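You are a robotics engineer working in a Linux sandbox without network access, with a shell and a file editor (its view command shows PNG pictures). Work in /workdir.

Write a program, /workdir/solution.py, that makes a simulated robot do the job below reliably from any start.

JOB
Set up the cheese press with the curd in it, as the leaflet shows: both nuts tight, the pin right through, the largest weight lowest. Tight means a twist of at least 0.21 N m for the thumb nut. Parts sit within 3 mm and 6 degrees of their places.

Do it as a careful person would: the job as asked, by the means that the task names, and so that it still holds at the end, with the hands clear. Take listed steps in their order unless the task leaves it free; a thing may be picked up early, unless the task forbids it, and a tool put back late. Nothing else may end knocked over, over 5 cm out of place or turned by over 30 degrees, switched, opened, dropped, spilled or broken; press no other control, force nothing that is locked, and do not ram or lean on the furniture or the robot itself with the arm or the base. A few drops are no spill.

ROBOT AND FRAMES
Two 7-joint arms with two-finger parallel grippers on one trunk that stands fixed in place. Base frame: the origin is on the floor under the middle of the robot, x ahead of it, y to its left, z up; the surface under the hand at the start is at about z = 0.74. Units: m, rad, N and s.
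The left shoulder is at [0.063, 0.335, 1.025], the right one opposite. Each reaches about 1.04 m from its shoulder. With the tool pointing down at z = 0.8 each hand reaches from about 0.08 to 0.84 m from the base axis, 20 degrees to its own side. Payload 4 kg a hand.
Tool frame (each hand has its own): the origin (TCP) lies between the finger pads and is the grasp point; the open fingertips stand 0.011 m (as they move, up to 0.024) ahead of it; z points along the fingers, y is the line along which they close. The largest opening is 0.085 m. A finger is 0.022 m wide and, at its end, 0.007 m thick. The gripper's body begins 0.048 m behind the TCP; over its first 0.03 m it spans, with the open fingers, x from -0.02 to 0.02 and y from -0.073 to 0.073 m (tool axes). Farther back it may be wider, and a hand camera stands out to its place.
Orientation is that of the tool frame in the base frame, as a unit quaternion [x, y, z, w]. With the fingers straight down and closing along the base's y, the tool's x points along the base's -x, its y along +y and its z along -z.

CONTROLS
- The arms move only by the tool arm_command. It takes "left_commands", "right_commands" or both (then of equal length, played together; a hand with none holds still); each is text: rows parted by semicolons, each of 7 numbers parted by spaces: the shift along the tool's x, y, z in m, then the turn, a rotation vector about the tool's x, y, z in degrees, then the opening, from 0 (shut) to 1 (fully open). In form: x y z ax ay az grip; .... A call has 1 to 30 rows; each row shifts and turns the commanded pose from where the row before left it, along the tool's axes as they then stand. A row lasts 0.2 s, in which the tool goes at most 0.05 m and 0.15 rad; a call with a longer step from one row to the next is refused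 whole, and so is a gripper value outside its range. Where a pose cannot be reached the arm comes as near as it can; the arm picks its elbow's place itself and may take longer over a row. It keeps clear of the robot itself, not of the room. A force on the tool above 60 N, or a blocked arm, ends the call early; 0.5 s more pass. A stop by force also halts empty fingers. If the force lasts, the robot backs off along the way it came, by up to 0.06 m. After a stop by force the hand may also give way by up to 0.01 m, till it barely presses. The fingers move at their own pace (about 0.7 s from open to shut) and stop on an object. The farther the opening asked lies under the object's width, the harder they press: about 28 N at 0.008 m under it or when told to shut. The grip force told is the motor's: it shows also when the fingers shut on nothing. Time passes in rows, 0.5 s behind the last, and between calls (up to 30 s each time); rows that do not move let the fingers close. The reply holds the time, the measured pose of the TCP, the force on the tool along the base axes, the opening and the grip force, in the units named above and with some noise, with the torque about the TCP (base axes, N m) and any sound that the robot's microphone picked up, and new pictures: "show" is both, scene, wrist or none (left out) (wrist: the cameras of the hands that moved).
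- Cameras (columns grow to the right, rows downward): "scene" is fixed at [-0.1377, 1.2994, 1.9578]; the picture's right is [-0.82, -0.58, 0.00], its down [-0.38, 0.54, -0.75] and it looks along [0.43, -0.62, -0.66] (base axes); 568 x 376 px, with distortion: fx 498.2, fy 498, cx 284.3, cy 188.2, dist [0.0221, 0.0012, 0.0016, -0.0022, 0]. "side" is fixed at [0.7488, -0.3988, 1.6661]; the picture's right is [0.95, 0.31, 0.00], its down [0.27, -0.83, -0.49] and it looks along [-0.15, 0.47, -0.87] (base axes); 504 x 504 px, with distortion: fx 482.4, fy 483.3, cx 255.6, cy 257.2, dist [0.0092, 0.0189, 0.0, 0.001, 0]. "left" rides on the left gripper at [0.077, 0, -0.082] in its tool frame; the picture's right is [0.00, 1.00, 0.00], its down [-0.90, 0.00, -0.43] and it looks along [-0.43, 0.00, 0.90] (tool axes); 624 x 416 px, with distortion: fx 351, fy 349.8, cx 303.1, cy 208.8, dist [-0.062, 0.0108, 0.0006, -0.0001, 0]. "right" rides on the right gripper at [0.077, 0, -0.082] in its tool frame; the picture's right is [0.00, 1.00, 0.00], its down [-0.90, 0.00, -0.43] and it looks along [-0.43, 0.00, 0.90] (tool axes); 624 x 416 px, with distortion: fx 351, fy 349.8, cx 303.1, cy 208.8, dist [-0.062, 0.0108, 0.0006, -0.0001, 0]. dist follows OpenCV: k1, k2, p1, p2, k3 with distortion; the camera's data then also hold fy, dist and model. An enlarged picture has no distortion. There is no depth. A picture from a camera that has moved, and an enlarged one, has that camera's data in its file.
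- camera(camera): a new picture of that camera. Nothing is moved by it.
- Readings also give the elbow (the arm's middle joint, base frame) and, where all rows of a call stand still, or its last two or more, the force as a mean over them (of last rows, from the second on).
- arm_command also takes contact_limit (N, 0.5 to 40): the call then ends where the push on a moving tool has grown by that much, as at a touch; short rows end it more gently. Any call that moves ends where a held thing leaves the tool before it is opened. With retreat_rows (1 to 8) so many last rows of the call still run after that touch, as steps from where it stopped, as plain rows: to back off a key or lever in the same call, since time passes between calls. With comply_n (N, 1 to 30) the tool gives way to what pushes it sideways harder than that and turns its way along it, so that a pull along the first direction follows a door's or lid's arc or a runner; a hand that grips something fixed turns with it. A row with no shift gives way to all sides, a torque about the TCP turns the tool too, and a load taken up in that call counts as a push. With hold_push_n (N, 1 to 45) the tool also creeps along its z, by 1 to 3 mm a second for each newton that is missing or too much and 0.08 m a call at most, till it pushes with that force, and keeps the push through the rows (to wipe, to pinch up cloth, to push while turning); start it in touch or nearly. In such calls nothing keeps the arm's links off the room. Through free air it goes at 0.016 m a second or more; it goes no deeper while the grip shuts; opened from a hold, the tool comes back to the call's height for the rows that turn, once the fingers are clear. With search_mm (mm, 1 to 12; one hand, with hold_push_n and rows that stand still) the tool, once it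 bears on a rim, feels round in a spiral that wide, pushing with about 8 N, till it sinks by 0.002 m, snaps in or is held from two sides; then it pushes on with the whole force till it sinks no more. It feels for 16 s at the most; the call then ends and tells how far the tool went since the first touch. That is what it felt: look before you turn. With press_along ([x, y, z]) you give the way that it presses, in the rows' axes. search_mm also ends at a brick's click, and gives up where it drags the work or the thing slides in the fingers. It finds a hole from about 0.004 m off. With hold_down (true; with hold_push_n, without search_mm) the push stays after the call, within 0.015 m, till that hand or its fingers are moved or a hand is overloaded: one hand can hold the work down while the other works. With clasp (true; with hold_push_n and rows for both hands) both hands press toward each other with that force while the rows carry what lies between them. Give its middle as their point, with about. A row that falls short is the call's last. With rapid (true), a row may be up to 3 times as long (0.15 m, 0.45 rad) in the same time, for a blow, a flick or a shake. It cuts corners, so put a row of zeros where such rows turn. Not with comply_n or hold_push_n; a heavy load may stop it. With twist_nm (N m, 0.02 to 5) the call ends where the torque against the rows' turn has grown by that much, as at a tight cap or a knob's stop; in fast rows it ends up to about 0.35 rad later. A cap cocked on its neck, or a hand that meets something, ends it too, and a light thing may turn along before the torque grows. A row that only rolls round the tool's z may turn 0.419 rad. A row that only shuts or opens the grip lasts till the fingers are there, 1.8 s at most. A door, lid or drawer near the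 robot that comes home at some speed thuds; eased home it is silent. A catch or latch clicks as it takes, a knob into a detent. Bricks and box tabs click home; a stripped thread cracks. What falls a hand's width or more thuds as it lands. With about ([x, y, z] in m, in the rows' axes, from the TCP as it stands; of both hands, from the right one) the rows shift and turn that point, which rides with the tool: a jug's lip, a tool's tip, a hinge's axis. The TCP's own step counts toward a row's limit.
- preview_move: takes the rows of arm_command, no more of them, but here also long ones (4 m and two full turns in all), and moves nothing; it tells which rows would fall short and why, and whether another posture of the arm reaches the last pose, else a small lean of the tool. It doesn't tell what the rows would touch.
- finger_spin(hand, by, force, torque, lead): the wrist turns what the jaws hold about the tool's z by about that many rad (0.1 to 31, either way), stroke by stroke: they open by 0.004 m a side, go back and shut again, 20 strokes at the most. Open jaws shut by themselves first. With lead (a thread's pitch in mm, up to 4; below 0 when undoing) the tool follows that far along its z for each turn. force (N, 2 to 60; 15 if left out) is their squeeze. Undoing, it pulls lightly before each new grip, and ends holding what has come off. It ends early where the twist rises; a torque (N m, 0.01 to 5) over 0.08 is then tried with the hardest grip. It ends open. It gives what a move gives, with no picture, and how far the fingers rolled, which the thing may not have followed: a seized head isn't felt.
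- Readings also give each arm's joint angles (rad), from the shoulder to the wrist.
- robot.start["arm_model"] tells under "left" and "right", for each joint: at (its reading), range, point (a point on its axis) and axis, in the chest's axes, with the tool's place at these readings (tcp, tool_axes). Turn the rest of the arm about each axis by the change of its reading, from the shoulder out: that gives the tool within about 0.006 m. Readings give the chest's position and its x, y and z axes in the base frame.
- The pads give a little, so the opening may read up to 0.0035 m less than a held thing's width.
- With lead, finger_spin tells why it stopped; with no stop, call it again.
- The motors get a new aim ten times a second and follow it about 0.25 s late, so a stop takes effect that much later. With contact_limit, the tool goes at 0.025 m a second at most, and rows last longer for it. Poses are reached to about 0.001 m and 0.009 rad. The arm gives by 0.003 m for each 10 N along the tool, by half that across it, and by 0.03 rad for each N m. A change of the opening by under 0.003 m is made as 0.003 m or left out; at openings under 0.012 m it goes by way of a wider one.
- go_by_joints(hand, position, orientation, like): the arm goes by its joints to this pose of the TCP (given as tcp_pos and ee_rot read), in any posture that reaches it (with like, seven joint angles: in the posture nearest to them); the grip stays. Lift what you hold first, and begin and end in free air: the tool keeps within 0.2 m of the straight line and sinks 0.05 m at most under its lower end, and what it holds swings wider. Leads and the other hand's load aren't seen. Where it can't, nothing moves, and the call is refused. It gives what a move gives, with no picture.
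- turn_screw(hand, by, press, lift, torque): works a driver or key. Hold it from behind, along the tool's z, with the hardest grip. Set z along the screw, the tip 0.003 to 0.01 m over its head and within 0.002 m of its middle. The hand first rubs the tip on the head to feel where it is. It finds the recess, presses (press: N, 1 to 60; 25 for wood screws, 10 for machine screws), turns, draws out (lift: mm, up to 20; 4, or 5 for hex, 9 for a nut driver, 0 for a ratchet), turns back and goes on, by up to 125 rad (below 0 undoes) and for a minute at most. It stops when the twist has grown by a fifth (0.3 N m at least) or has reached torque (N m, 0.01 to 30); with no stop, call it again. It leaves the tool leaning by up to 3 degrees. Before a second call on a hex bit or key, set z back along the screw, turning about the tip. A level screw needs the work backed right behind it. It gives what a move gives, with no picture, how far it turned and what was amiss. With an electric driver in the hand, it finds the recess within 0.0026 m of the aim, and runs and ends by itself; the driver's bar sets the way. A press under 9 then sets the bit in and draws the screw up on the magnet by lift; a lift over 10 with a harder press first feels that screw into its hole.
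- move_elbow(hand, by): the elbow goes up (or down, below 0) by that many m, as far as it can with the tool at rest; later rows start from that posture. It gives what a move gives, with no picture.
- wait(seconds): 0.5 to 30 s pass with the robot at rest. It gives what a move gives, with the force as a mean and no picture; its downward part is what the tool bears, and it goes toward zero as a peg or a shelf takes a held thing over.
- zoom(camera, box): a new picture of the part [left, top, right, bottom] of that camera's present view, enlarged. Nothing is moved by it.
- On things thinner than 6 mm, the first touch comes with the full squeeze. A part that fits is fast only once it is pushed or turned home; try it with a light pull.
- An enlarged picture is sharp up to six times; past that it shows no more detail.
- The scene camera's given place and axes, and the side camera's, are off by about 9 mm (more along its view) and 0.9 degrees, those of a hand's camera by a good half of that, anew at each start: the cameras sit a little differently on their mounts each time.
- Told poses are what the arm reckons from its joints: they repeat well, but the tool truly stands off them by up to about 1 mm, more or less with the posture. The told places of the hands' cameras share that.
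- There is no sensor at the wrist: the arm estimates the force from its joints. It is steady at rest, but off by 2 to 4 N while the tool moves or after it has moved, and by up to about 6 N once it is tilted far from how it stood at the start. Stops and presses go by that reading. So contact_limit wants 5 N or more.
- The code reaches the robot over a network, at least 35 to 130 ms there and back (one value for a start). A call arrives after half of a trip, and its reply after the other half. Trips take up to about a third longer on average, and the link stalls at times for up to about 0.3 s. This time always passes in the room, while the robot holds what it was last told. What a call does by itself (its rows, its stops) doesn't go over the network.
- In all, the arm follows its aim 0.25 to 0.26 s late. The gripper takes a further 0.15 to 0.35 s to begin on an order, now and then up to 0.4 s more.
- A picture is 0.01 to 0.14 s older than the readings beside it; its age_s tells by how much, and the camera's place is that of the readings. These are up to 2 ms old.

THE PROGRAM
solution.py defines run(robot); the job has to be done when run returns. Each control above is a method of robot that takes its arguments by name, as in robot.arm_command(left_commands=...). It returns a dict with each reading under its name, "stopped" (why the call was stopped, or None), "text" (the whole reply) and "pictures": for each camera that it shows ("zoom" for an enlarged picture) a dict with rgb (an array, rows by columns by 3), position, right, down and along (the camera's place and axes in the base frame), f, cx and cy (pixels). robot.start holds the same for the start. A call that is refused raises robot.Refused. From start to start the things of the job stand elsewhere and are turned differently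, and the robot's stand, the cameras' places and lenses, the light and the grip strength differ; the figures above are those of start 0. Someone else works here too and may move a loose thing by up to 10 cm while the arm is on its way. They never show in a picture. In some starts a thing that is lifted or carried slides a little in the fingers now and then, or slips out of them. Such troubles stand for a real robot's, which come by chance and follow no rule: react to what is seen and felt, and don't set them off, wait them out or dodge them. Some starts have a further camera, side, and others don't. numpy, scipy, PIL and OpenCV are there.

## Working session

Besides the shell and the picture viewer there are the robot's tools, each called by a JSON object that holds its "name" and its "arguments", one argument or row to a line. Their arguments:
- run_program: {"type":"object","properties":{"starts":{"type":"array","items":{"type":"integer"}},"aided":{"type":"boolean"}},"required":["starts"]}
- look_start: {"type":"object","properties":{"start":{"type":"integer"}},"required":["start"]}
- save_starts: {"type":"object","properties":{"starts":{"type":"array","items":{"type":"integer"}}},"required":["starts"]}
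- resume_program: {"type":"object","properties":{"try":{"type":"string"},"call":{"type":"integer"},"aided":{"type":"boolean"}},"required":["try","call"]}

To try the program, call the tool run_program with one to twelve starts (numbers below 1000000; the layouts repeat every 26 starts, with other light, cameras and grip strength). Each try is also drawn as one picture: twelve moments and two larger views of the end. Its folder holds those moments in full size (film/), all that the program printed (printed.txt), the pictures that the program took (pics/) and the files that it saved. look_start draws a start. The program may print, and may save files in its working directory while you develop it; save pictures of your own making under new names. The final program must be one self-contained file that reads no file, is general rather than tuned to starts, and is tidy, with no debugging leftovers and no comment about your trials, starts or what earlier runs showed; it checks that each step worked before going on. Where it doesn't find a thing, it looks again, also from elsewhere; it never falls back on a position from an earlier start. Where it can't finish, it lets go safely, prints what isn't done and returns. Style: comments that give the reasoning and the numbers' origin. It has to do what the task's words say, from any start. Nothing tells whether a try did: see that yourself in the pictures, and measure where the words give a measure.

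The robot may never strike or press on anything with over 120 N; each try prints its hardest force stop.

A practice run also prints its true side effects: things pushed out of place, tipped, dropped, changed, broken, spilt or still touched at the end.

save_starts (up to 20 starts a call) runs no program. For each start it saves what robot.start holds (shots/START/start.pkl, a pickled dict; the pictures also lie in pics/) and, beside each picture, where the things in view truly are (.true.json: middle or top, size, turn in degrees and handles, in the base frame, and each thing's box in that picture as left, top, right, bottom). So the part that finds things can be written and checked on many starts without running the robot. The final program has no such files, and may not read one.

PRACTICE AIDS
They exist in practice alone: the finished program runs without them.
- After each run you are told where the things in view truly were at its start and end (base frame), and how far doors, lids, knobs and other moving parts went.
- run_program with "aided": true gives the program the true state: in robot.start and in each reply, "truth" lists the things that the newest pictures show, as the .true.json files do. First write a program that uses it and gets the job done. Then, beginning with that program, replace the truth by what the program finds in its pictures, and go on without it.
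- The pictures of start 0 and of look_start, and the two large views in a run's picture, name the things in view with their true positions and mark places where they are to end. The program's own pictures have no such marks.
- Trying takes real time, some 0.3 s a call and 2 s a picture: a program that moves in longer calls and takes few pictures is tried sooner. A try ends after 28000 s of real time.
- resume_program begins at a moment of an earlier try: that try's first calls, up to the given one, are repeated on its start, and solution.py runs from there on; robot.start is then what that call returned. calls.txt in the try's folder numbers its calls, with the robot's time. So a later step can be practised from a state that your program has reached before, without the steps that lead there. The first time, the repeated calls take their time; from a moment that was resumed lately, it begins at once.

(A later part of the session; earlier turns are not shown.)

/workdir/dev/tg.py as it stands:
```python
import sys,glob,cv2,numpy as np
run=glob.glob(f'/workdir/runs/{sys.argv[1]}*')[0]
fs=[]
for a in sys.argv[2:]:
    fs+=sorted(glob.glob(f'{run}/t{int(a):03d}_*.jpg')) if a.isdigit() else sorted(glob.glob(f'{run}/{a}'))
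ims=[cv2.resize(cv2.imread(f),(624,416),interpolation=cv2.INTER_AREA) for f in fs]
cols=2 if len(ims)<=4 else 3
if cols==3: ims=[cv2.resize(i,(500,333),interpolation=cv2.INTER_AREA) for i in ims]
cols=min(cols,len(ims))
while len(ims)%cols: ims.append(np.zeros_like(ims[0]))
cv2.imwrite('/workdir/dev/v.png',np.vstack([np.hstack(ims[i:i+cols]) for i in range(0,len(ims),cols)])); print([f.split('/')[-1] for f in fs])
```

```bash
cd /workdir && cat src/30_vision.py; cat dev/final.sh dev/b dev/rs.py dev/x_job.py dev/x_exp.py; ls dev
```

```text
# ---------------------------------------------------------------- pictures

def in_sight(eye, points, things, margin):
    """Which points are not hidden from an eye by things that are thickened by a margin."""
    seen = np.ones(len(points), bool)
    rays = unit(points - eye)
    for shape, pose in things:
        toward = apply(pose, shape.middle) - eye
        near = seen & (np.linalg.norm(np.cross(rays, toward), axis=1) < np.linalg.norm(shape.half) + 3 * MM)
        if near.any():
            back = inverse(pose)
            seen[near] = ~shape.hides(apply(back, eye), apply(back, points[near]), -margin)
    return seen


class View:
    """One picture, freed of distortion, with the pose of its camera and the edges found in it."""

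    BINS = 8  # directions into which edges are sorted for a search

    def __init__(self, picture, pose):
        self.pose, self.back, self.eye = pose, inverse(pose), pose[:3, 3]
        self.f = float(picture["f"])
        self.centre = np.array([picture["cx"], picture["cy"]], float) - PIXEL_CENTRE
        rgb = np.ascontiguousarray(picture["rgb"])
        if picture.get("dist") is not None:
            def matrix(fy):
                return np.array([[self.f, 0, self.centre[0]], [0, fy, self.centre[1]], [0, 0, 1]])

            rgb = cv2.undistort(rgb, matrix(picture.get("fy", self.f)), np.array(picture["dist"], float),
                                None, matrix(self.f))
        self.rgb = rgb
        self.size = np.array(rgb.shape[1::-1])
        self.screens = []  # (shape, pose) of things that hide a part of the picture

    def project(self, points):
        local = apply(self.back, points)
        return self.centre + self.f * local[..., :2] / np.maximum(local[..., 2:], 1e-3)

    def onto(self, pixels, height):
        """Where the rays of these pixels meet a level plane."""
        rays = np.c_[(pixels - self.centre) / self.f, np.ones(len(pixels))] @ self.pose[:3, :3].T
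        return self.eye + rays * (height - self.eye[2]) / np.minimum(rays[:, 2:], -1e-3)

    def inside(self, pixels, border=3):
        return ((pixels >= border) & (pixels <= self.size - 1 - border)).all(-1)

    def shows(self, points, others=(), margin=0.3 * MM):
        """Which points are in the picture and not behind the hand or one of the other things."""
        return self.inside(self.project(points)) & in_sight(self.eye, points, [*self.screens, *others], margin)

    def edgels(self):
        """Places (to a fraction of a pixel), normal angles and strengths of the colour edges."""
        smooth = cv2.GaussianBlur(self.rgb.astype(np.float32), (0, 0), 0.9)
        gx, gy = (cv2.Scharr(smooth, -1, *order, scale=1 / 32) for order in ((1, 0), (0, 1)))
        xx, yy, xy = (gx * gx).sum(2), (gy * gy).sum(2), (gx * gy).sum(2)
        strength = np.sqrt((xx + yy + np.hypot(xx - yy, 2 * xy)) / 2)
        angle = np.arctan2(2 * xy, xx - yy) / 2
        nx, ny = np.cos(angle), np.sin(angle)
        u, v = np.meshgrid(*(np.arange(n, dtype=np.float32) for n in self.size))
        ahead, behind = (cv2.remap(strength, u + k * nx, v + k * ny, cv2.INTER_LINEAR) for k in (1, -1))
        # The median strength is that of grain and noise; a real edge stands well above it.
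        ridge = (strength > max(2.5, 3.5 * np.median(strength))) & (strength >= ahead) & (strength > behind)
        a, b, s = ahead[ridge], behind[ridge], strength[ridge]
        offset = (a - b) / (2 * (2 * s - a - b))
        return np.c_[u[ridge] + offset * nx[ridge], v[ridge] + offset * ny[ridge]], angle[ridge], s

    @staticmethod
    def key(pixels, angles):
        """Search key in which 10 degrees between two edges count like 1.4 pixels."""
        return np.c_[pixels, 4 * np.cos(2 * angles), 4 * np.sin(2 * angles)]

    def tree(self):
        return cKDTree(self.key(*self.edgels[:2]))

    def distances(self):
        """For each direction, every pixel's distance from the nearest edge that runs that way."""
        places, angles, _ = self.edgels
        cells = np.clip(np.rint(places).astype(int), 0, self.size - 1)
        maps = []
        for k in range(self.BINS):
            empty = np.ones(self.rgb.shape[:2], np.uint8)
            chosen = cells[np.abs(wrap(angles - k * math.pi / self.BINS, math.pi)) < math.pi / self.BINS]
            empty[chosen[:, 1], chosen[:, 0]] = 0
            maps.append(np.pad(cv2.distanceTransform(empty, cv2.DIST_L2, 5)[1:-1, 1:-1], 1, constant_values=99))
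        return np.array(maps)


def outline(view, shape, pose, others=()):
    """The shape's visible edge points, their pixels and the angles of their normals in the picture."""
    eye = apply(inverse(pose), view.eye)
    points, tangents = shape.edges(eye)
    keep = ~shape.hides(eye, points, 0.35 * MM)
    points, tangents = apply(pose, points[keep]), tangents[keep] @ pose[:3, :3].T
    keep = view.shows(points, others)
    points, tangents = points[keep], tangents[keep]
    pixels = view.project(points)
    along = view.project(points + 1e-4 * tangents) - pixels
    return points, pixels, np.arctan2(along[:, 0], -along[:, 1])


class Freedom:
    """The ways in which a pose may differ from a guess: shifts along and turns about given axes."""

    def __init__(self, shifts, turns=(), pivot=(0, 0, 0)):
        """shifts and turns are vectors as long as the largest difference expected; pivot is in the part."""
        self.shifts = np.array([*shifts, *(0 * X for _ in turns)], float)
        self.turns = np.array([*(0 * X for _ in shifts), *turns], float)
        self.pivot = np.array(pivot, float)

    def moved(self, pose, amounts):
        return shifted(turned(pose, amounts @ self.turns, apply(pose, self.pivot)), amounts @ self.shifts)

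    def flow(self, view, pose, points):
        """How each point's pixel moves with each freedom: points x 2 x freedoms."""
        arms = points - apply(pose, self.pivot)
        steps = self.shifts + np.cross(self.turns, arms[:, None])
        return (view.project(points[:, None] + 1e-3 * steps) - view.project(points)[:, None]).transpose(0, 2, 1) * 1e3


def search(sights, pose, freedom, others=(), keep=3):
    """Try a grid over the whole freedom and return the few amounts of it that lie best on the pictures' edges."""
    outlines = [(view, *outline(view, shape, pose, others)) for view, shape in sights]
    share = min(1.0, 260 / max(1, sum(len(points) for _, points, _, _ in outlines)))  # a sample of the points will do
    data = []
    for view, points, pixels, angles in outlines:
        pick = np.linspace(0, len(points) - 1, int(len(points) * share)).astype(int)
        if len(pick):
            bins = np.rint(angles[pick] * View.BINS / math.pi).astype(int) % View.BINS
            data.append((view, pixels[pick], bins, freedom.flow(view, pose, points[pick])))
    if not data:
        return []
    reach = np.sqrt(np.mean(np.concatenate([(flow ** 2).sum(1) for *_, flow in data]), 0))

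    def scores(amounts, tolerance):
        total = np.zeros(len(amounts))
        for view, pixels, bins, flow in data:
            u, v = (np.clip(np.rint(pixels[:, k] + amounts @ flow[:, k].T), 0, view.size[k] - 1).astype(np.int32)
                    for k in (0, 1))
            total += np.maximum(1 - view.distances[bins, v, u] / tolerance, 0).sum(1)
        return total

    def grid(axes):
        return np.stack(np.meshgrid(*axes, indexing="ij"), -1).reshape(-1, len(axes))

    step = 1.5
    while np.prod(2 * np.ceil(reach / step) + 1) > 12000:
        step *= 1.15
    amounts = grid([np.linspace(-1, 1, 2 * int(math.ceil(r / step)) + 1) for r in reach])
    score = scores(amounts, 1.5 + step)
    found = []
    for _ in range(4 * keep):
        best, size = amounts[np.argmax(score)], step
        score[(np.abs((amounts - best) * reach) < 1.6 * step).all(1)] = -1
        while size > 0.8:
            size /= 1.6
            near = best + grid([[0, -1, 1]] * len(reach)) * size / np.maximum(reach, size)
            best = near[np.argmax(scores(near, 1.5 + size))]
        found.append(best)
    found = np.array(found)
    return found[np.argsort(-scores(found, 2.0))[:keep]]


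def matches(view, pixels, angles):
    """Offsets along the normals to the nearest edges that run the same way, and the distances to them."""
    far, index = view.tree.query(view.key(pixels, angles))
    normals = np.c_[np.cos(angles), np.sin(angles)]
    return ((view.edgels[0][index] - pixels) * normals).sum(1), far, normals


Fit = collections.namedtuple("Fit", "pose support seen")


def refine(sights, pose, freedom, others=(), tolerances=(4, 3, 2, 1.5, 1.2, 1.2), start=0.0):
    """Pull the outline onto the nearest edges. The support is the share of it that then lies on one."""
    total = np.zeros(len(freedom.shifts)) + start
    pose, support, seen = freedom.moved(pose, total), 0.0, 0
    for tolerance in tolerances:
        # A weak pull toward the guess keeps in place what the pictures leave open.
        normal, right = np.eye(len(total)) * 0.5, -0.5 * total
        support, seen = 0.0, 0
        for view, shape in sights:
            points, pixels, angles = outline(view, shape, pose, others)
            if not len(points) or not len(view.edgels[0]):
                continue
            offsets, far, normals = matches(view, pixels, angles)
            # The shapes are true to about a third of a millimetre, which in a close picture is several pixels.
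            slack = max(1.0, 0.33 * MM * view.f / np.linalg.norm(points[0] - view.eye))
            reach = max(tolerance, 1.2 * slack)
            weights = (far < reach + 2) / (1 + (2 * offsets / reach) ** 2) ** 2
            slopes = np.einsum("nk,nkf->nf", normals, freedom.flow(view, pose, points))
            normal += slopes.T @ (slopes * weights[:, None])
            right += slopes.T @ (offsets * weights)
            support += np.sum((far < slack + 2) * np.clip(1.5 - np.abs(offsets) / slack, 0, 1))
            seen += len(points)
        amounts = np.linalg.solve(normal, right)
        total += amounts
        pose = freedom.moved(pose, amounts)
    return Fit(pose, support / max(seen, 1), seen)


def locate(sights, pose, freedom, others=(), keep=3):
    """The pose within the freedom that the pictures support best; sights are pairs of view and shape."""
    fits = [refine(sights, pose, freedom, others, start=start) for start in search(sights, pose, freedom, others, keep)]
    return max(fits, key=lambda fit: fit.support * math.sqrt(fit.seen), default=Fit(pose, 0.0, 0))


def unexplained(view, known):
    """A copy of a picture without the edges of the hand, of known things and of what the leaflet shows."""
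    pixels, angles, strengths = view.edgels
    places = view.onto(pixels, TABLE)
    printed = [(shape, pose) for shape, pose in known if shape is SHAPES["leaflet"]]
    keep = view.shows(places, (), 2.5 * MM) & in_sight(view.eye, places, printed, 10 * MM)
    for shape, pose in known:
        points, *edges = outline(view, shape, pose)
        if len(points):
            reach = 1.5 + 1.5 * MM * view.f / np.linalg.norm(points[0] - view.eye)
            keep &= cKDTree(view.key(*edges)).query(view.key(pixels, angles), distance_upper_bound=reach)[0] > reach
    rest = copy.copy(view)
    for derived in ("tree", "distances"):
        vars(rest).pop(derived, None)
    rest.edgels = pixels[keep], angles[keep], strengths[keep]
    return rest


def rate(views, shape, pose, others):
    """How well pictures support a pose. Those from far apart disagree by a millimetre or two, so each may shift it."""
    fits = [refine([(view, shape)], pose, Freedom([X * MM, Y * MM]), others, (2, 1.5, 1.2)) for view in views]
    seen = sum(fit.seen for fit in fits)
    return Fit(pose, sum(fit.support * fit.seen for fit in fits) / (seen + 60), seen)


def best_of(fits):
    return max(fits, key=lambda fit: fit.support, default=Fit(None, 0.0, 0))


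def red_spot(views):
    """Where on the table the pin's head is. Nothing else has more red in it than green and blue together."""
    places = []
    for view in views:
        red, green, blue = cv2.split(cv2.GaussianBlur(view.rgb.astype(np.float32), (0, 0), 1.2))
        _, _, stats, centres = cv2.connectedComponentsWithStats((red > 1.05 * (green + blue + 20)).astype(np.uint8))
        places += [(size, view.onto(centre[None], TABLE + 12 * MM)[0]) for size, centre in zip(stats[1:, 4], centres[1:])]
    # The leaflet shows it too, but smaller and in a different place from each eye.
    return max((place for size, place in places if size > 15), default=None,
               key=lambda place: sum(size for size, other in places if np.linalg.norm(other - place) < 0.02))


def votes(views, shape, rest, area, any_turn, count):
    """Poses within an area of the table for which the most edges vote.

    rest is the thing's pose as it lies anywhere. Every piece of edge in a picture is taken in turn
    for every level edge of the shape, which gives the thing's turn and place.
    """
    cell, turns = 3 * MM, 1 if any_turn else 120
    rest = shifted(rest, -apply(rest, shape.middle) * [1, 1, 0])
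    eye = apply(inverse(rest), Z * (TABLE + 0.44))
    points, tangents = shape.edges(eye)
    keep = ~shape.hides(eye, points, 0.35 * MM) & (np.abs(tangents @ rest[2, :3]) < 0.5)
    points, tangents = apply(rest, points[keep]), tangents[keep] @ rest[:3, :3].T
    if any_turn:  # one point stands for each ring
        rings = np.rint(np.c_[np.hypot(points[:, 0], points[:, 1]), points[:, 2]] / (0.5 * MM))
        pick = np.unique(rings, axis=0, return_index=True)[1]
    else:
        pick = np.linspace(0, len(points) - 1, 80).astype(int)
    low = np.array(area[0])
    size = (turns, *np.ceil((area[1] - low) / cell).astype(int))
    ballots = []
    for view in views:
        pixels, angles, _ = (values[view.edgels[2] > 9] for values in view.edgels)  # wood grain is weaker
        ahead = pixels + np.c_[-np.sin(angles), np.cos(angles)]
        for point, tangent in zip(points[pick], tangents[pick]):
            places = view.onto(pixels, point[2])
            along = view.onto(ahead, point[2]) - places
            yaws = np.arctan2(along[:, 1], along[:, 0]) - math.atan2(tangent[1], tangent[0])
            for yaw in (yaws, yaws + math.pi):
                arm = np.exp(1j * yaw) * complex(*point[:2])
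                cells = np.c_[np.rint(yaw * turns / (2 * math.pi)) % turns,
                              (places[:, :2] - np.c_[arm.real, arm.imag] - low) // cell].astype(int)
                ballots.append(np.ravel_multi_index(cells[((cells >= 0) & (cells < size)).all(1)].T, size))
    tally = np.bincount(np.concatenate(ballots), minlength=np.prod(size)).reshape(size).astype(np.float32)
    tally = ndimage.gaussian_filter(tally, (0.6, 0.7, 0.7), mode=("wrap", "constant", "constant"), truncate=2)
    best, best_turn = tally.max(0), tally.argmax(0)
    peaks = np.argwhere((best == ndimage.maximum_filter(best, 7)) & (best > 0))
    peaks = peaks[np.argsort(-best[tuple(peaks.T)])[:count]]
    return [level([*(low + (peak + 0.5) * cell), 0], best_turn[tuple(peak)] * 2 * math.pi / turns) @ rest
            for peak in peaks]
#!/bin/bash
cd /workdir
python - <<'P'
import glob
text='\n\n\n'.join(open(f).read().strip('\n') for f in sorted(glob.glob('src/*.py')))+'\n'
text=''.join(l for l in text.splitlines(True) if 'trace(' not in l)
open('solution.py','w').write(text)
P
python -m py_compile solution.py && wc -l solution.py; python -m pyflakes solution.py 2>/dev/null
#!/bin/bash
/workdir/dev/build.sh dev/log.py dev/trace.py dev/x_job.py dev/x_exp.py
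import sys,pickle,glob
run=glob.glob(f'/workdir/runs/{sys.argv[1]}*')[0]
S=pickle.load(open(run+'/snaps.pkl','rb'))
if len(sys.argv)<3: print({k:v['call'] for k,v in S.items()})
else:
    pickle.dump((sys.argv[2],S[sys.argv[2]]),open('/workdir/dev/resume.pkl','wb')); print('resume',run.split('/')[-1],'call',S[sys.argv[2]]['call'])
def snapshot(bench, robot, name):
    import pickle, copy
    keys = ('mount', 'told_mount', 'opening', 'lens', 'picture_size', 'shoulder', 'roll_sign', 'home', 'heading_sign', 'hold', 'origin')
    S = _T.setdefault('snaps', {}); key = name
    while key in S: key += '+'
    S[key] = dict(call=robot.offset + len(robot.log), bench={k: copy.deepcopy(v) for k, v in vars(bench).items() if k not in ('hands', 'robot', 'offsets')},
        hands=[{**{k: getattr(h, k) for k in keys if k != 'hold'}, 'side': h.side, 'load': None} for h in bench.hands])
    pickle.dump(S, open('snaps.pkl', 'wb'))

def restore(robot):
    import pickle
    name, s = pickle.load(open('/workdir/dev/resume.pkl', 'rb'))
    bench = Bench.__new__(Bench); vars(bench).update(s['bench']); bench.hands = []; bench.robot = robot
    bench.offsets = itertools.cycle([0 * X, 0.06 * (X + Y)]); vars(bench).setdefault('places', {})
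    for d in s['hands']:
        h = Hand.__new__(Hand); h.origin = None; vars(h).update(d); h.robot = robot; h.hold = None; h.note(robot.start); bench.hands.append(h)
    robot.offset = s['call']
    return bench, name

def run(robot):
    robot = _T['robot'] = Log(robot)
    try:
        if robot.start.get('pictures') and robot.start['time'] < 0.05:
            bench = Bench(robot); begin(bench); name = None
        else:
            bench, name = restore(robot)
        if experiment(bench, name): return
        assemble(bench)
        for hand in bench.hands: bench.park(hand)
        print('DONE')
    except Trouble as e:
        print('GAVE UP', e)
    finally:
        robot.save()
def experiment(bench, name): pass
b
ba.py
ba009.pkl
build.sh
final.sh
geo.py
jf.py
jf2.py
jf3.py
jf4.py
jfL.pkl
kin.py
ld.py
lg.py
lib0.py
log.py
lp.py
m0.png
m12.png
m18.png
m24.png
m6.png
models0.py
mont.py
mz.py
pp.py
resume.pkl
roll.pkl
rs.py
s18.png
s7.png
sl.py
src.py
sub.py
t1.py
t2.py
t_arm.py
t_arm2.py
t_bite.py
t_bite2.py
t_cal.py
t_cal2.py
t_cal3.py
t_cu.py
t_curd.py
t_dbg.py
t_drag.py
t_feed.py
t_feed2.py
t_gap.py
t_hang.py
t_p25.py
t_pin.py
t_plan.py
t_plan2.py
t_plan3.py
t_plan4.py
t_plan5.py
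t_reach.py
t_seek.py
t_stud.py
t_sv.py
t_sv2.py
t_tumble.py
t_under.py
t_van.py
t_votes.py
t_w.py
t_wall.py
tg.py
tr.py
trace.py
v.png
x_exp.py
x_job.py
x_one.py
x_pin2.py
x_pins.py
x_sabotage.py
x_survey.py
```

```bash
cd /workdir && ls runs | tail -12; cat runs/049_start33/printed.txt | tail -40; tail -50 runs/049_start33/trace.txt | cut -c1-220; cat dev/t_wall.py; cat dev/trace.py
```

```text
043_start26
043_start34
043_start39
044_start20
045_start20
046_start20
047_start20
048_start20
049_start33
049_start46
049_start50
050_start33
[434] the pin is not where it was; looking again
[478] the pin stuck short of its seat
[486] the pin stuck short of its seat
[497] the pin stuck short of its seat
[506] the pin stuck short of its seat
[507] the pin does not go in; looking again
[556] the pin stuck short of its seat
[568] the pin stuck short of its seat
[580] the pin stuck short of its seat
[591] the pin stuck short of its seat
[592] the pin does not go in; looking again
[621] neither hand can get at the pin; looking again
[645] neither hand can get at the pin; looking again
[677] the fingers did not close on the pin; looking again
[704] neither hand can get at the pin; looking again
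[710] GAVE UP the pin could not be put in
#666 joints : left [0.1 0.7 -0.7 1.9 1.4 0.7 -1.8] [-0.5 0.1 -0.7 -0.0 1.4 0.4 -1.2] 1.1
#669 survey pin: 0.72 1054 [641.1 106.6 748.2] yaw 87 tilt 89
#669 survey pin: 0.71 1054 [641.1 106.6 748.2] yaw 81 tilt 89
#669 survey pin: 0.71 1054 [641.1 106.6 748.2] yaw 77 tilt 89
#669 survey pin: 0.72 1056 [641.1 106.6 748.2] yaw 103 tilt 89
#669 survey pin: 0.72 1054 [641.1 106.6 748.2] yaw 86 tilt 89
#669 survey pin: 0.72 1054 [641.1 106.6 748.2] yaw 86 tilt 89
#669 survey pin: 0.72 1054 [641.1 106.6 748.2] yaw 86 tilt 89
#669 survey pin: 0.72 1054 [641.1 106.6 748.2] yaw 86 tilt 89
#669 survey pin: 0.72 1054 [641.1 106.6 748.2] yaw 86 tilt 89
#669 measure pin: 0.72 1056 [-0.1 0.2 0.6] [-0.2 0.4 -0.0] z 8.2 tilt 89.4
#669 measure pin: 0.72 1056 [-0.1 0.2 0.6] [-0.2 0.4 -0.0] z 8.2 tilt 89.4
#669 measure pin: 0.72 1056 [-0.1 0.2 0.6] [-0.2 0.4 -0.0] z 8.2 tilt 89.4
#669 plan pin: right relay cost 13.8 lean 46 take [582.9 37.9 57.2] put [485.9 48.5 97.0]
#673 measure pin: 0.88 332 [-0.4 0.4 -0.8] [-0.2 0.0 -0.0] z 7.4 tilt 89.6
#675 measure pin: 0.75 665 [0.1 -0.0 -0.2] [-0.1 0.0 -0.1] z 7.2 tilt 89.7
#676 at pin: t 1549 off [-0.1 0.1 -0.3] [0.1 -0.1 0.2] F [0.9 -4.0 2.4] w 69.9 sq 0 
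#677 shut pin: t 1550 off [-2.6 5.0 2.7] [0.6 -0.2 0.7] F [-2.5 -0.2 5.2] w 48.8 sq 3 
the fingers did not close on the pin; looking again
#686 measure base: 0.82 1586 [0.0 -0.6 0.0] [0.0 0.0 -0.0] z 0.0 tilt 0.0
#692 survey pin: 0.56 948 [643.7 118.1 748.6] yaw 111 tilt 89
#695 joints : left [0.1 0.7 -0.7 1.9 1.4 0.7 -1.7] [-0.5 0.1 -0.7 -0.0 1.4 0.4 -1.2] 0.9
#698 survey pin: 0.67 1036 [643.1 117.8 748.3] yaw 83 tilt 90
#698 survey pin: 0.67 1036 [643.0 117.8 748.4] yaw 116 tilt 90
#698 survey pin: 0.67 1032 [643.1 117.9 748.2] yaw 90 tilt 89
#698 survey pin: 0.67 1033 [643.1 117.8 748.4] yaw 43 tilt 90
#698 survey pin: 0.66 1026 [643.1 117.8 748.4] yaw 4 tilt 90
#698 survey pin: 0.67 1026 [643.1 117.8 748.4] yaw 5 tilt 90
#698 survey pin: 0.67 1026 [643.1 117.8 748.4] yaw 5 tilt 90
#698 survey pin: 0.67 1026 [643.1 117.8 748.3] yaw 22 tilt 90
#698 survey pin: 0.67 1026 [643.1 117.8 748.4] yaw 5 tilt 90
#698 measure pin: 0.67 1032 [-0.9 -0.2 -0.3] [0.4 -0.4 2.0] z 8.2 tilt 88.7
#698 measure pin: 0.67 1032 [-0.9 -0.2 -0.3] [0.4 -0.4 2.0] z 8.2 tilt 88.7
#698 measure pin: 0.67 1032 [-0.9 -0.2 -0.3] [0.4 -0.4 2.0] z 8.2 tilt 88.7
#701 joints : left [0.1 0.7 -0.7 2.0 1.4 0.7 -1.8] [-0.5 0.1 -0.7 -0.0 1.4 0.4 -1.2] 0.9
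#704 survey pin: 0.66 1023 [643.1 118.1 747.4] yaw -100 tilt 90
#704 survey pin: 0.68 1026 [643.1 117.9 747.5] yaw 72 tilt 89
#704 survey pin: 0.68 1026 [643.1 118.0 747.5] yaw 73 tilt 89
#704 survey pin: 0.68 1028 [643.1 117.9 747.5] yaw 94 tilt 89
#704 survey pin: 0.68 1026 [643.1 117.9 747.5] yaw 60 tilt 89
#704 survey pin: 0.68 1026 [643.1 117.9 747.5] yaw 53 tilt 89
#704 survey pin: 0.68 1026 [643.1 117.9 747.5] yaw 58 tilt 89
#704 survey pin: 0.68 1026 [643.1 117.9 747.5] yaw 56 tilt 89
#704 survey pin: 0.68 1026 [643.1 117.9 747.5] yaw 60 tilt 89
#704 measure pin: 0.68 1026 [0.0 0.0 -0.8] [-0.7 -0.2 -0.1] z 7.5 tilt 89.3
#704 measure pin: 0.68 1026 [0.0 0.0 -0.8] [-0.7 -0.2 -0.1] z 7.5 tilt 89.3
#704 measure pin: 0.68 1026 [0.0 0.0 -0.8] [-0.7 -0.2 -0.1] z 7.5 tilt 89.3
neither hand can get at the pin; looking again
#710 measure base: 0.81 1581 [0.2 -0.1 0.0] [0.0 0.0 -0.1] z 0.0 tilt 0.0
GAVE UP the pin could not be put in
exec(open('/workdir/dev/t_pin.py').read().split("if __name__")[0])
import time
rng=np.random.default_rng(int(sys.argv[1]))
runs=['049_start33','049_start46','043_start26','043_start34','043_start39','035_start14','033_start4','033_start25']
for k in range(int(sys.argv[2])):
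    run=rng.choice(runs); n=rng.choice(sys.argv[3].split(',')); B,d,pics=benchof(run,n); W=B.poses; b=W['base']; W.pop(n,None)
    turns=[usual_rest(n)[:3,:3],*TUMBLES.get(n,[])[:1 if n!='pin' else 0]]; ti=rng.integers(len(turns)); turn=turns[ti]
    near=np.sign((inverse(b)[:3,:3]@-X)[1]); sh=SHAPES[n]
    for _ in range(50):
        yaw=rng.choice([0,math.pi])+rng.normal(0,.08)
        P=level((rng.uniform(-.15,.19),0,0),yaw)@resting(n,turn,0); P=shifted(P,-Y*(apply(P,sh.wires)[:,1]*near).min()*near+near*Y*rng.uniform(.0602,.062)); P=b@P
        if clearance(sh,P,B.others(),.001)>=0: break
    W[n]=P; o=f'{run} {n} way {ti} x {apply(inverse(b),P[:3,3])[0]*1000:.0f}'; t0=time.time()
    try:
        for k in range(4):
            g,direct=plan(B,n); T=g.take@inverse(g.held); o+=f' [{g.hand.side[0]} h{PARTS[n].holds.index(g.hold)} lean {math.acos(min(1,-T[2,2]))/DEG:.0f} {g.cost:.1f}]'
            if direct: break
            W[n]=g.put
    except Trouble: o+=' FAIL'
    print(o,'%.0fs'%(time.time()-t0),flush=True)
_T = {'n': 0, 'robot': None, 'brief': []}
import builtins
def print(*a):
    t = ' '.join(map(str, a)); open('trace.txt', 'a').write(t + '\n')
    if not t.startswith('#'): builtins.print(f"[{_T['robot'].offset + len(_T['robot'].log)}]", t[:170])
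def trace(kind, name, *a):
    f1 = lambda v: '[' + ' '.join(f'{x:.1f}' for x in v) + ']'
    R = _T['robot']; pre = f"#{R.offset + len(R.log)} {kind} {name}:"
    if kind == 'step': snapshot(a[0], R, name)
    elif kind == 'text': print(pre, *a)
    elif kind == 'joints':
        h = a[0]; _, heading, lean, elbow, bend, roll = h.posture(a[1]); d = h.joints - [h.heading_sign * heading, lean, 0, elbow, 0, bend, h.roll_sign * roll]
        if abs(d).max() > 1.4 or gap(h.pose, a[1]) > 3 * MM: print(pre, h.side, f1(h.joints), f1(d), f'{gap(h.pose, a[1]) / MM:.1f}')
    elif kind == 'survey' and a[0].pose is None: print(pre, 'none')
    elif kind == 'survey':
        f = a[0]; print(pre, f'{f.support:.2f} {f.seen}', f1(f.pose[:3, 3] / MM), f'yaw {yaw_of(f.pose) / DEG:.0f} tilt {tilt_of(f.pose) / DEG:.0f}')
    elif kind in ('measure', 'held'):
        f, guess, view, others = a[:4]; B = a[4][:3, :3].T if kind == 'held' else np.eye(3); c = SHAPES[name].middle
        print(pre, f'{f.support:.2f} {f.seen}', f1(B @ (apply(f.pose, c) - apply(guess, c)) / MM), f1(B @ turn_of(f.pose @ inverse(guess)) / DEG), f'z {f.pose[2, 3] / MM - 740:.1f} tilt {tilt_of(f.pose) / DEG:.1f}')
        im = view.rgb[:, :, ::-1].copy(); _, px, an = outline(view, SHAPES[name], f.pose, others)
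        if len(px) and len(view.edgels[0]):
            off, far, _ = matches(view, px, an)
            for (x, y), d, o in zip(px, far, off):
                cv2.circle(im, (int(x * 16), int(y * 16)), 16, (0, 255, 0) if d < 4 and abs(o) < 1.5 else (255, 0, 255), -1, cv2.LINE_AA, 4)
        cv2.putText(im, f'{pre} {f.support:.2f}', (4, 16), 0, .55, (0, 0, 255), 2)
        _T['n'] += 1; cv2.imwrite(f"t{_T['n']:03d}_{R.offset + len(R.log)}_{kind}_{name.replace(' ', '')}.jpg", im)
    elif kind == 'plan':
        g = a[0]; T = g.put @ inverse(g.held); K = g.take @ inverse(g.held)
        print(pre, g.hand.side, 'direct' if a[1] else 'relay', f'cost {g.cost:.1f} lean {math.acos(min(1, -T[2, 2])) / DEG:.0f}', 'take', f1(np.array(g.hand.posture(K))[[0,4,5]] / [MM, DEG, DEG]), 'put', f1(np.array(g.hand.posture(T))[[0,4,5]] / [MM, DEG, DEG]))
    else:
        h, goal = a[:2]
        print(pre, f"t {h.reply['time']:.0f} off", f1((h.pose - goal)[:3, 3] / MM), f1(turn_of(h.pose @ inverse(goal)) / DEG), 'F', f1(h.force), f'w {h.width / MM:.1f} sq {h.squeeze:.0f}', (h.reply['stopped'] or '')[:18], *[f'{x / MM:.1f}' for x in a[2:]])
```

```bash
cd /workdir && ls runs/050_start33 | head -60; cat runs/050_start33/printed.txt | tail -40; tail -70 runs/050_start33/trace.txt | cut -c1-220
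```

```text
calls.txt
film
film.png
log.pkl
pics
printed.txt
snaps.pkl
solution.py
t001_615_measure_pin.jpg
t002_615_measure_pin.jpg
t003_615_measure_pin.jpg
t004_621_measure_pin.jpg
t005_621_measure_pin.jpg
t006_621_measure_pin.jpg
t007_624_measure_pin.jpg
t008_626_measure_pin.jpg
t009_636_measure_base.jpg
t010_648_measure_pin.jpg
t011_648_measure_pin.jpg
t012_648_measure_pin.jpg
t013_654_measure_pin.jpg
t014_654_measure_pin.jpg
t015_654_measure_pin.jpg
t016_660_measure_base.jpg
t017_672_measure_pin.jpg
t018_672_measure_pin.jpg
t019_672_measure_pin.jpg
t020_678_measure_pin.jpg
t021_678_measure_pin.jpg
t022_678_measure_pin.jpg
t023_684_measure_base.jpg
t024_696_measure_pin.jpg
t025_696_measure_pin.jpg
t026_696_measure_pin.jpg
t027_702_measure_pin.jpg
t028_702_measure_pin.jpg
t029_702_measure_pin.jpg
t030_708_measure_base.jpg
t031_720_measure_pin.jpg
t032_720_measure_pin.jpg
t033_720_measure_pin.jpg
t034_726_measure_pin.jpg
t035_726_measure_pin.jpg
t036_726_measure_pin.jpg
t037_732_measure_base.jpg
t038_744_measure_pin.jpg
t039_744_measure_pin.jpg
t040_744_measure_pin.jpg
t041_750_measure_pin.jpg
t042_750_measure_pin.jpg
t043_750_measure_pin.jpg
t044_756_measure_base.jpg
t045_768_measure_pin.jpg
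t046_768_measure_pin.jpg
t047_768_measure_pin.jpg
t048_774_measure_pin.jpg
t049_774_measure_pin.jpg
t050_774_measure_pin.jpg
t051_780_measure_base.jpg
t052_792_measure_pin.jpg
[628] the fingers did not close on the pin; looking again
[654] neither hand can get at the pin; looking again
[678] neither hand can get at the pin; looking again
[702] neither hand can get at the pin; looking again
[726] neither hand can get at the pin; looking again
[750] neither hand can get at the pin; looking again
[774] neither hand can get at the pin; looking again
[798] neither hand can get at the pin; looking again
[804] GAVE UP the pin could not be put in
#750 survey pin: 0.69 1021 [643.0 112.7 748.4] yaw 44 tilt 90
#750 survey pin: 0.69 1018 [643.0 112.7 748.4] yaw 4 tilt 90
#750 survey pin: 0.69 1018 [643.0 112.7 748.4] yaw 6 tilt 90
#750 survey pin: 0.69 1018 [643.0 112.7 748.4] yaw 4 tilt 90
#750 survey pin: 0.69 1018 [643.0 112.7 748.4] yaw 8 tilt 90
#750 survey pin: 0.69 1018 [643.0 112.7 748.4] yaw 4 tilt 90
#750 measure pin: 0.69 1021 [0.1 -0.2 0.7] [-0.5 0.0 -0.2] z 8.4 tilt 89.9
#750 measure pin: 0.69 1021 [0.1 -0.2 0.7] [-0.5 0.0 -0.2] z 8.4 tilt 89.9
#750 measure pin: 0.69 1021 [0.1 -0.2 0.7] [-0.5 0.0 -0.2] z 8.4 tilt 89.9
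neither hand can get at the pin; looking again
#756 measure base: 0.84 1584 [0.2 -0.1 0.0] [0.0 0.0 -0.0] z 0.0 tilt 0.0
#762 survey pin: 0.58 950 [643.5 113.0 748.5] yaw 84 tilt 89
#765 joints : left [0.0 0.7 -0.8 1.9 1.5 0.7 -1.8] [-0.5 0.2 -0.8 -0.0 1.5 0.4 -1.2] 0.9
#768 survey pin: 0.66 1054 [642.9 113.0 747.1] yaw 81 tilt 88
#768 survey pin: 0.66 1058 [642.8 112.8 747.0] yaw 100 tilt 90
#768 survey pin: 0.66 1054 [642.9 113.0 747.1] yaw 88 tilt 88
#768 survey pin: 0.66 1054 [642.9 113.0 747.1] yaw 78 tilt 88
#768 survey pin: 0.67 1059 [642.9 112.9 747.0] yaw 57 tilt 89
#768 survey pin: 0.67 1059 [642.9 112.9 747.0] yaw 60 tilt 89
#768 survey pin: 0.67 1059 [642.9 112.8 747.0] yaw 53 tilt 89
#768 survey pin: 0.67 1059 [642.9 112.9 747.0] yaw 64 tilt 89
#768 survey pin: 0.67 1059 [642.9 112.9 747.0] yaw 63 tilt 89
#768 measure pin: 0.66 1054 [-1.0 0.0 -1.3] [0.4 -0.3 1.8] z 7.1 tilt 88.3
#768 measure pin: 0.66 1054 [-1.0 0.0 -1.3] [0.4 -0.3 1.8] z 7.1 tilt 88.3
#768 measure pin: 0.66 1054 [-1.0 0.0 -1.3] [0.4 -0.3 1.8] z 7.1 tilt 88.3
#771 joints : left [0.0 0.7 -0.8 1.9 1.5 0.8 -1.8] [-0.5 0.2 -0.8 -0.0 1.5 0.5 -1.2] 0.5
#774 survey pin: 0.68 1046 [642.9 112.9 747.6] yaw 81 tilt 89
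#774 survey pin: 0.68 1046 [642.9 112.9 747.4] yaw 87 tilt 89
#774 survey pin: 0.68 1046 [642.9 112.9 747.4] yaw 93 tilt 89
#774 survey pin: 0.68 1046 [643.0 112.9 747.4] yaw 73 tilt 89
#774 survey pin: 0.70 1024 [643.0 112.9 747.5] yaw 21 tilt 89
#774 survey pin: 0.70 1017 [643.0 112.9 747.4] yaw 19 tilt 89
#774 survey pin: 0.70 1017 [643.0 112.9 747.4] yaw 18 tilt 89
#774 survey pin: 0.70 1017 [643.0 112.9 747.4] yaw 15 tilt 89
#774 survey pin: 0.70 1022 [643.0 112.9 747.5] yaw 14 tilt 89
#774 measure pin: 0.68 1046 [0.1 -0.1 0.1] [-0.8 0.1 -0.0] z 7.4 tilt 89.1
#774 measure pin: 0.68 1046 [0.1 -0.1 0.1] [-0.8 0.1 -0.0] z 7.4 tilt 89.1
#774 measure pin: 0.68 1046 [0.1 -0.1 0.1] [-0.8 0.1 -0.0] z 7.4 tilt 89.1
neither hand can get at the pin; looking again
#780 measure base: 0.82 1584 [-0.0 0.0 0.0] [0.0 0.0 0.0] z 0.0 tilt 0.0
#786 survey pin: 0.56 948 [643.5 113.0 749.5] yaw 81 tilt 89
#789 joints : left [-0.0 0.7 -0.8 1.9 1.5 0.8 -1.8] [-0.6 0.2 -0.8 -0.0 1.5 0.5 -1.2] 0.5
#792 survey pin: 0.67 1051 [642.9 112.8 747.8] yaw 81 tilt 89
#792 survey pin: 0.67 1051 [642.9 112.9 747.8] yaw 89 tilt 89
#792 survey pin: 0.67 1051 [643.0 112.9 747.7] yaw 91 tilt 89
#792 survey pin: 0.67 1050 [643.0 112.8 747.8] yaw 67 tilt 89
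#792 survey pin: 0.67 1047 [643.0 112.8 747.8] yaw 30 tilt 89
#792 survey pin: 0.67 1047 [643.0 112.8 747.8] yaw 29 tilt 89
#792 survey pin: 0.67 1047 [643.0 112.8 747.8] yaw 26 tilt 90
#792 survey pin: 0.67 1047 [643.0 112.8 747.8] yaw 26 tilt 90
#792 survey pin: 0.67 1047 [643.0 112.8 747.8] yaw 26 tilt 90
#792 measure pin: 0.67 1050 [-0.8 -0.1 -1.8] [-0.5 -0.1 1.7] z 7.8 tilt 89.5
#792 measure pin: 0.67 1050 [-0.8 -0.1 -1.8] [-0.5 -0.1 1.7] z 7.8 tilt 89.5
#792 measure pin: 0.67 1050 [-0.8 -0.1 -1.8] [-0.5 -0.1 1.7] z 7.8 tilt 89.5
#795 joints : left [-0.0 0.8 -0.8 1.9 1.5 0.8 -1.8] [-0.6 0.2 -0.8 -0.0 1.5 0.5 -1.2] 0.4
#798 survey pin: 0.67 1058 [642.9 112.8 747.6] yaw 81 tilt 90
#798 survey pin: 0.67 1058 [642.8 112.8 747.6] yaw 96 tilt 90
#798 survey pin: 0.67 1059 [642.8 112.8 747.6] yaw 93 tilt 89
#798 survey pin: 0.67 1058 [642.9 112.8 747.6] yaw 69 tilt 90
#798 survey pin: 0.67 1058 [642.9 112.8 747.6] yaw 23 tilt 90
#798 survey pin: 0.67 1058 [642.9 112.8 747.6] yaw 36 tilt 90
#798 survey pin: 0.67 1058 [642.9 112.8 747.6] yaw 36 tilt 90
#798 survey pin: 0.67 1058 [642.9 112.8 747.6] yaw 37 tilt 90
#798 survey pin: 0.67 1058 [642.9 112.8 747.6] yaw 36 tilt 90
#798 measure pin: 0.67 1058 [-0.1 -0.0 -0.2] [-0.2 0.3 -0.1] z 7.6 tilt 89.7
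#798 measure pin: 0.67 1058 [-0.1 -0.0 -0.2] [-0.2 0.3 -0.1] z 7.6 tilt 89.7
#798 measure pin: 0.67 1058 [-0.1 -0.0 -0.2] [-0.2 0.3 -0.1] z 7.6 tilt 89.7
neither hand can get at the pin; looking again
#804 measure base: 0.79 1584 [0.0 -0.3 0.0] [0.0 0.0 0.0] z 0.0 tilt 0.0
GAVE UP the pin could not be put in
```

```bash
cd /workdir && python dev/tg.py 050 't004*' 't007*' 't008*' 't013*' 2>&1 | tail -3; cat dev/t_pin.py | head -40
```

```text
['t004_621_measure_pin.jpg', 't007_624_measure_pin.jpg', 't008_626_measure_pin.jpg', 't013_654_measure_pin.jpg']
exec(open('/workdir/dev/geo.py').read())
def trace(*a): pass
class R: pass
def benchof(run,snap='dish'):
    d,pics=load(run); s=pickle.load(open(glob.glob(f'/workdir/runs/{run}/snaps.pkl')[0],'rb'))[snap]
    r=R(); r.start=d['start']; B=Bench(r); vars(B).update(s['bench'])
    for h,e in zip(B.hands,s['hands']): h.mount=e['mount']
    return B,d,pics
if __name__=='__main__':
  for i in (10,13,22,24,25):
    B,d,pics=benchof(f'032_start{i}'); W=B.poses; n='pin'
    for k in list(PARTS)[:9]: W[k]=seat_of(B,k)
    part=PARTS[n]; P=W[n]; rel=inverse(W['holder'])@P
    print(i,n,'at',P[:3,3]*1000,'axis',P[:3,2],'in holder',rel[:3,3]*1000,rel[:3,2])
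    for P in (W[n],seat_of(B,n)):
      floor = apply(P, SHAPES[n].wires)[:, 2].min(); rows=[]
      for spot,lean,side in itertools.product(part.spots,part.leans,part.sides):
        for pose in alike(n,P):
            tool=pose@pinch(part,spot,lean,side,[(-pose[2,:3],apply(pose,spot)[2]-floor-2.3*MM),(part.down,part.dip)])
            e=min(effort(h,tool,.07*Z)[0] for h in B.hands)
            if tool[2,2]<-.5:
                sh=hand_shape(round(part.opening/MM),2)
                c={k:clearance(sh,tool,[(SHAPES[k],v)],.01)*1000 for k,v in W.items()}; c['table']=clearance(sh,tool,[TABLE_TOP],.01)*1000
                k=min(c,key=c.get); rows.append((e<math.inf,round(c[k],1),k,round(e,1),round(lean/DEG),side,round(min(h.posture(tool).stretch for h in B.hands),3)))
      print('   ',sorted(rows,reverse=True)[:2], 'least stretch', min(r[-1] for r in rows))
```

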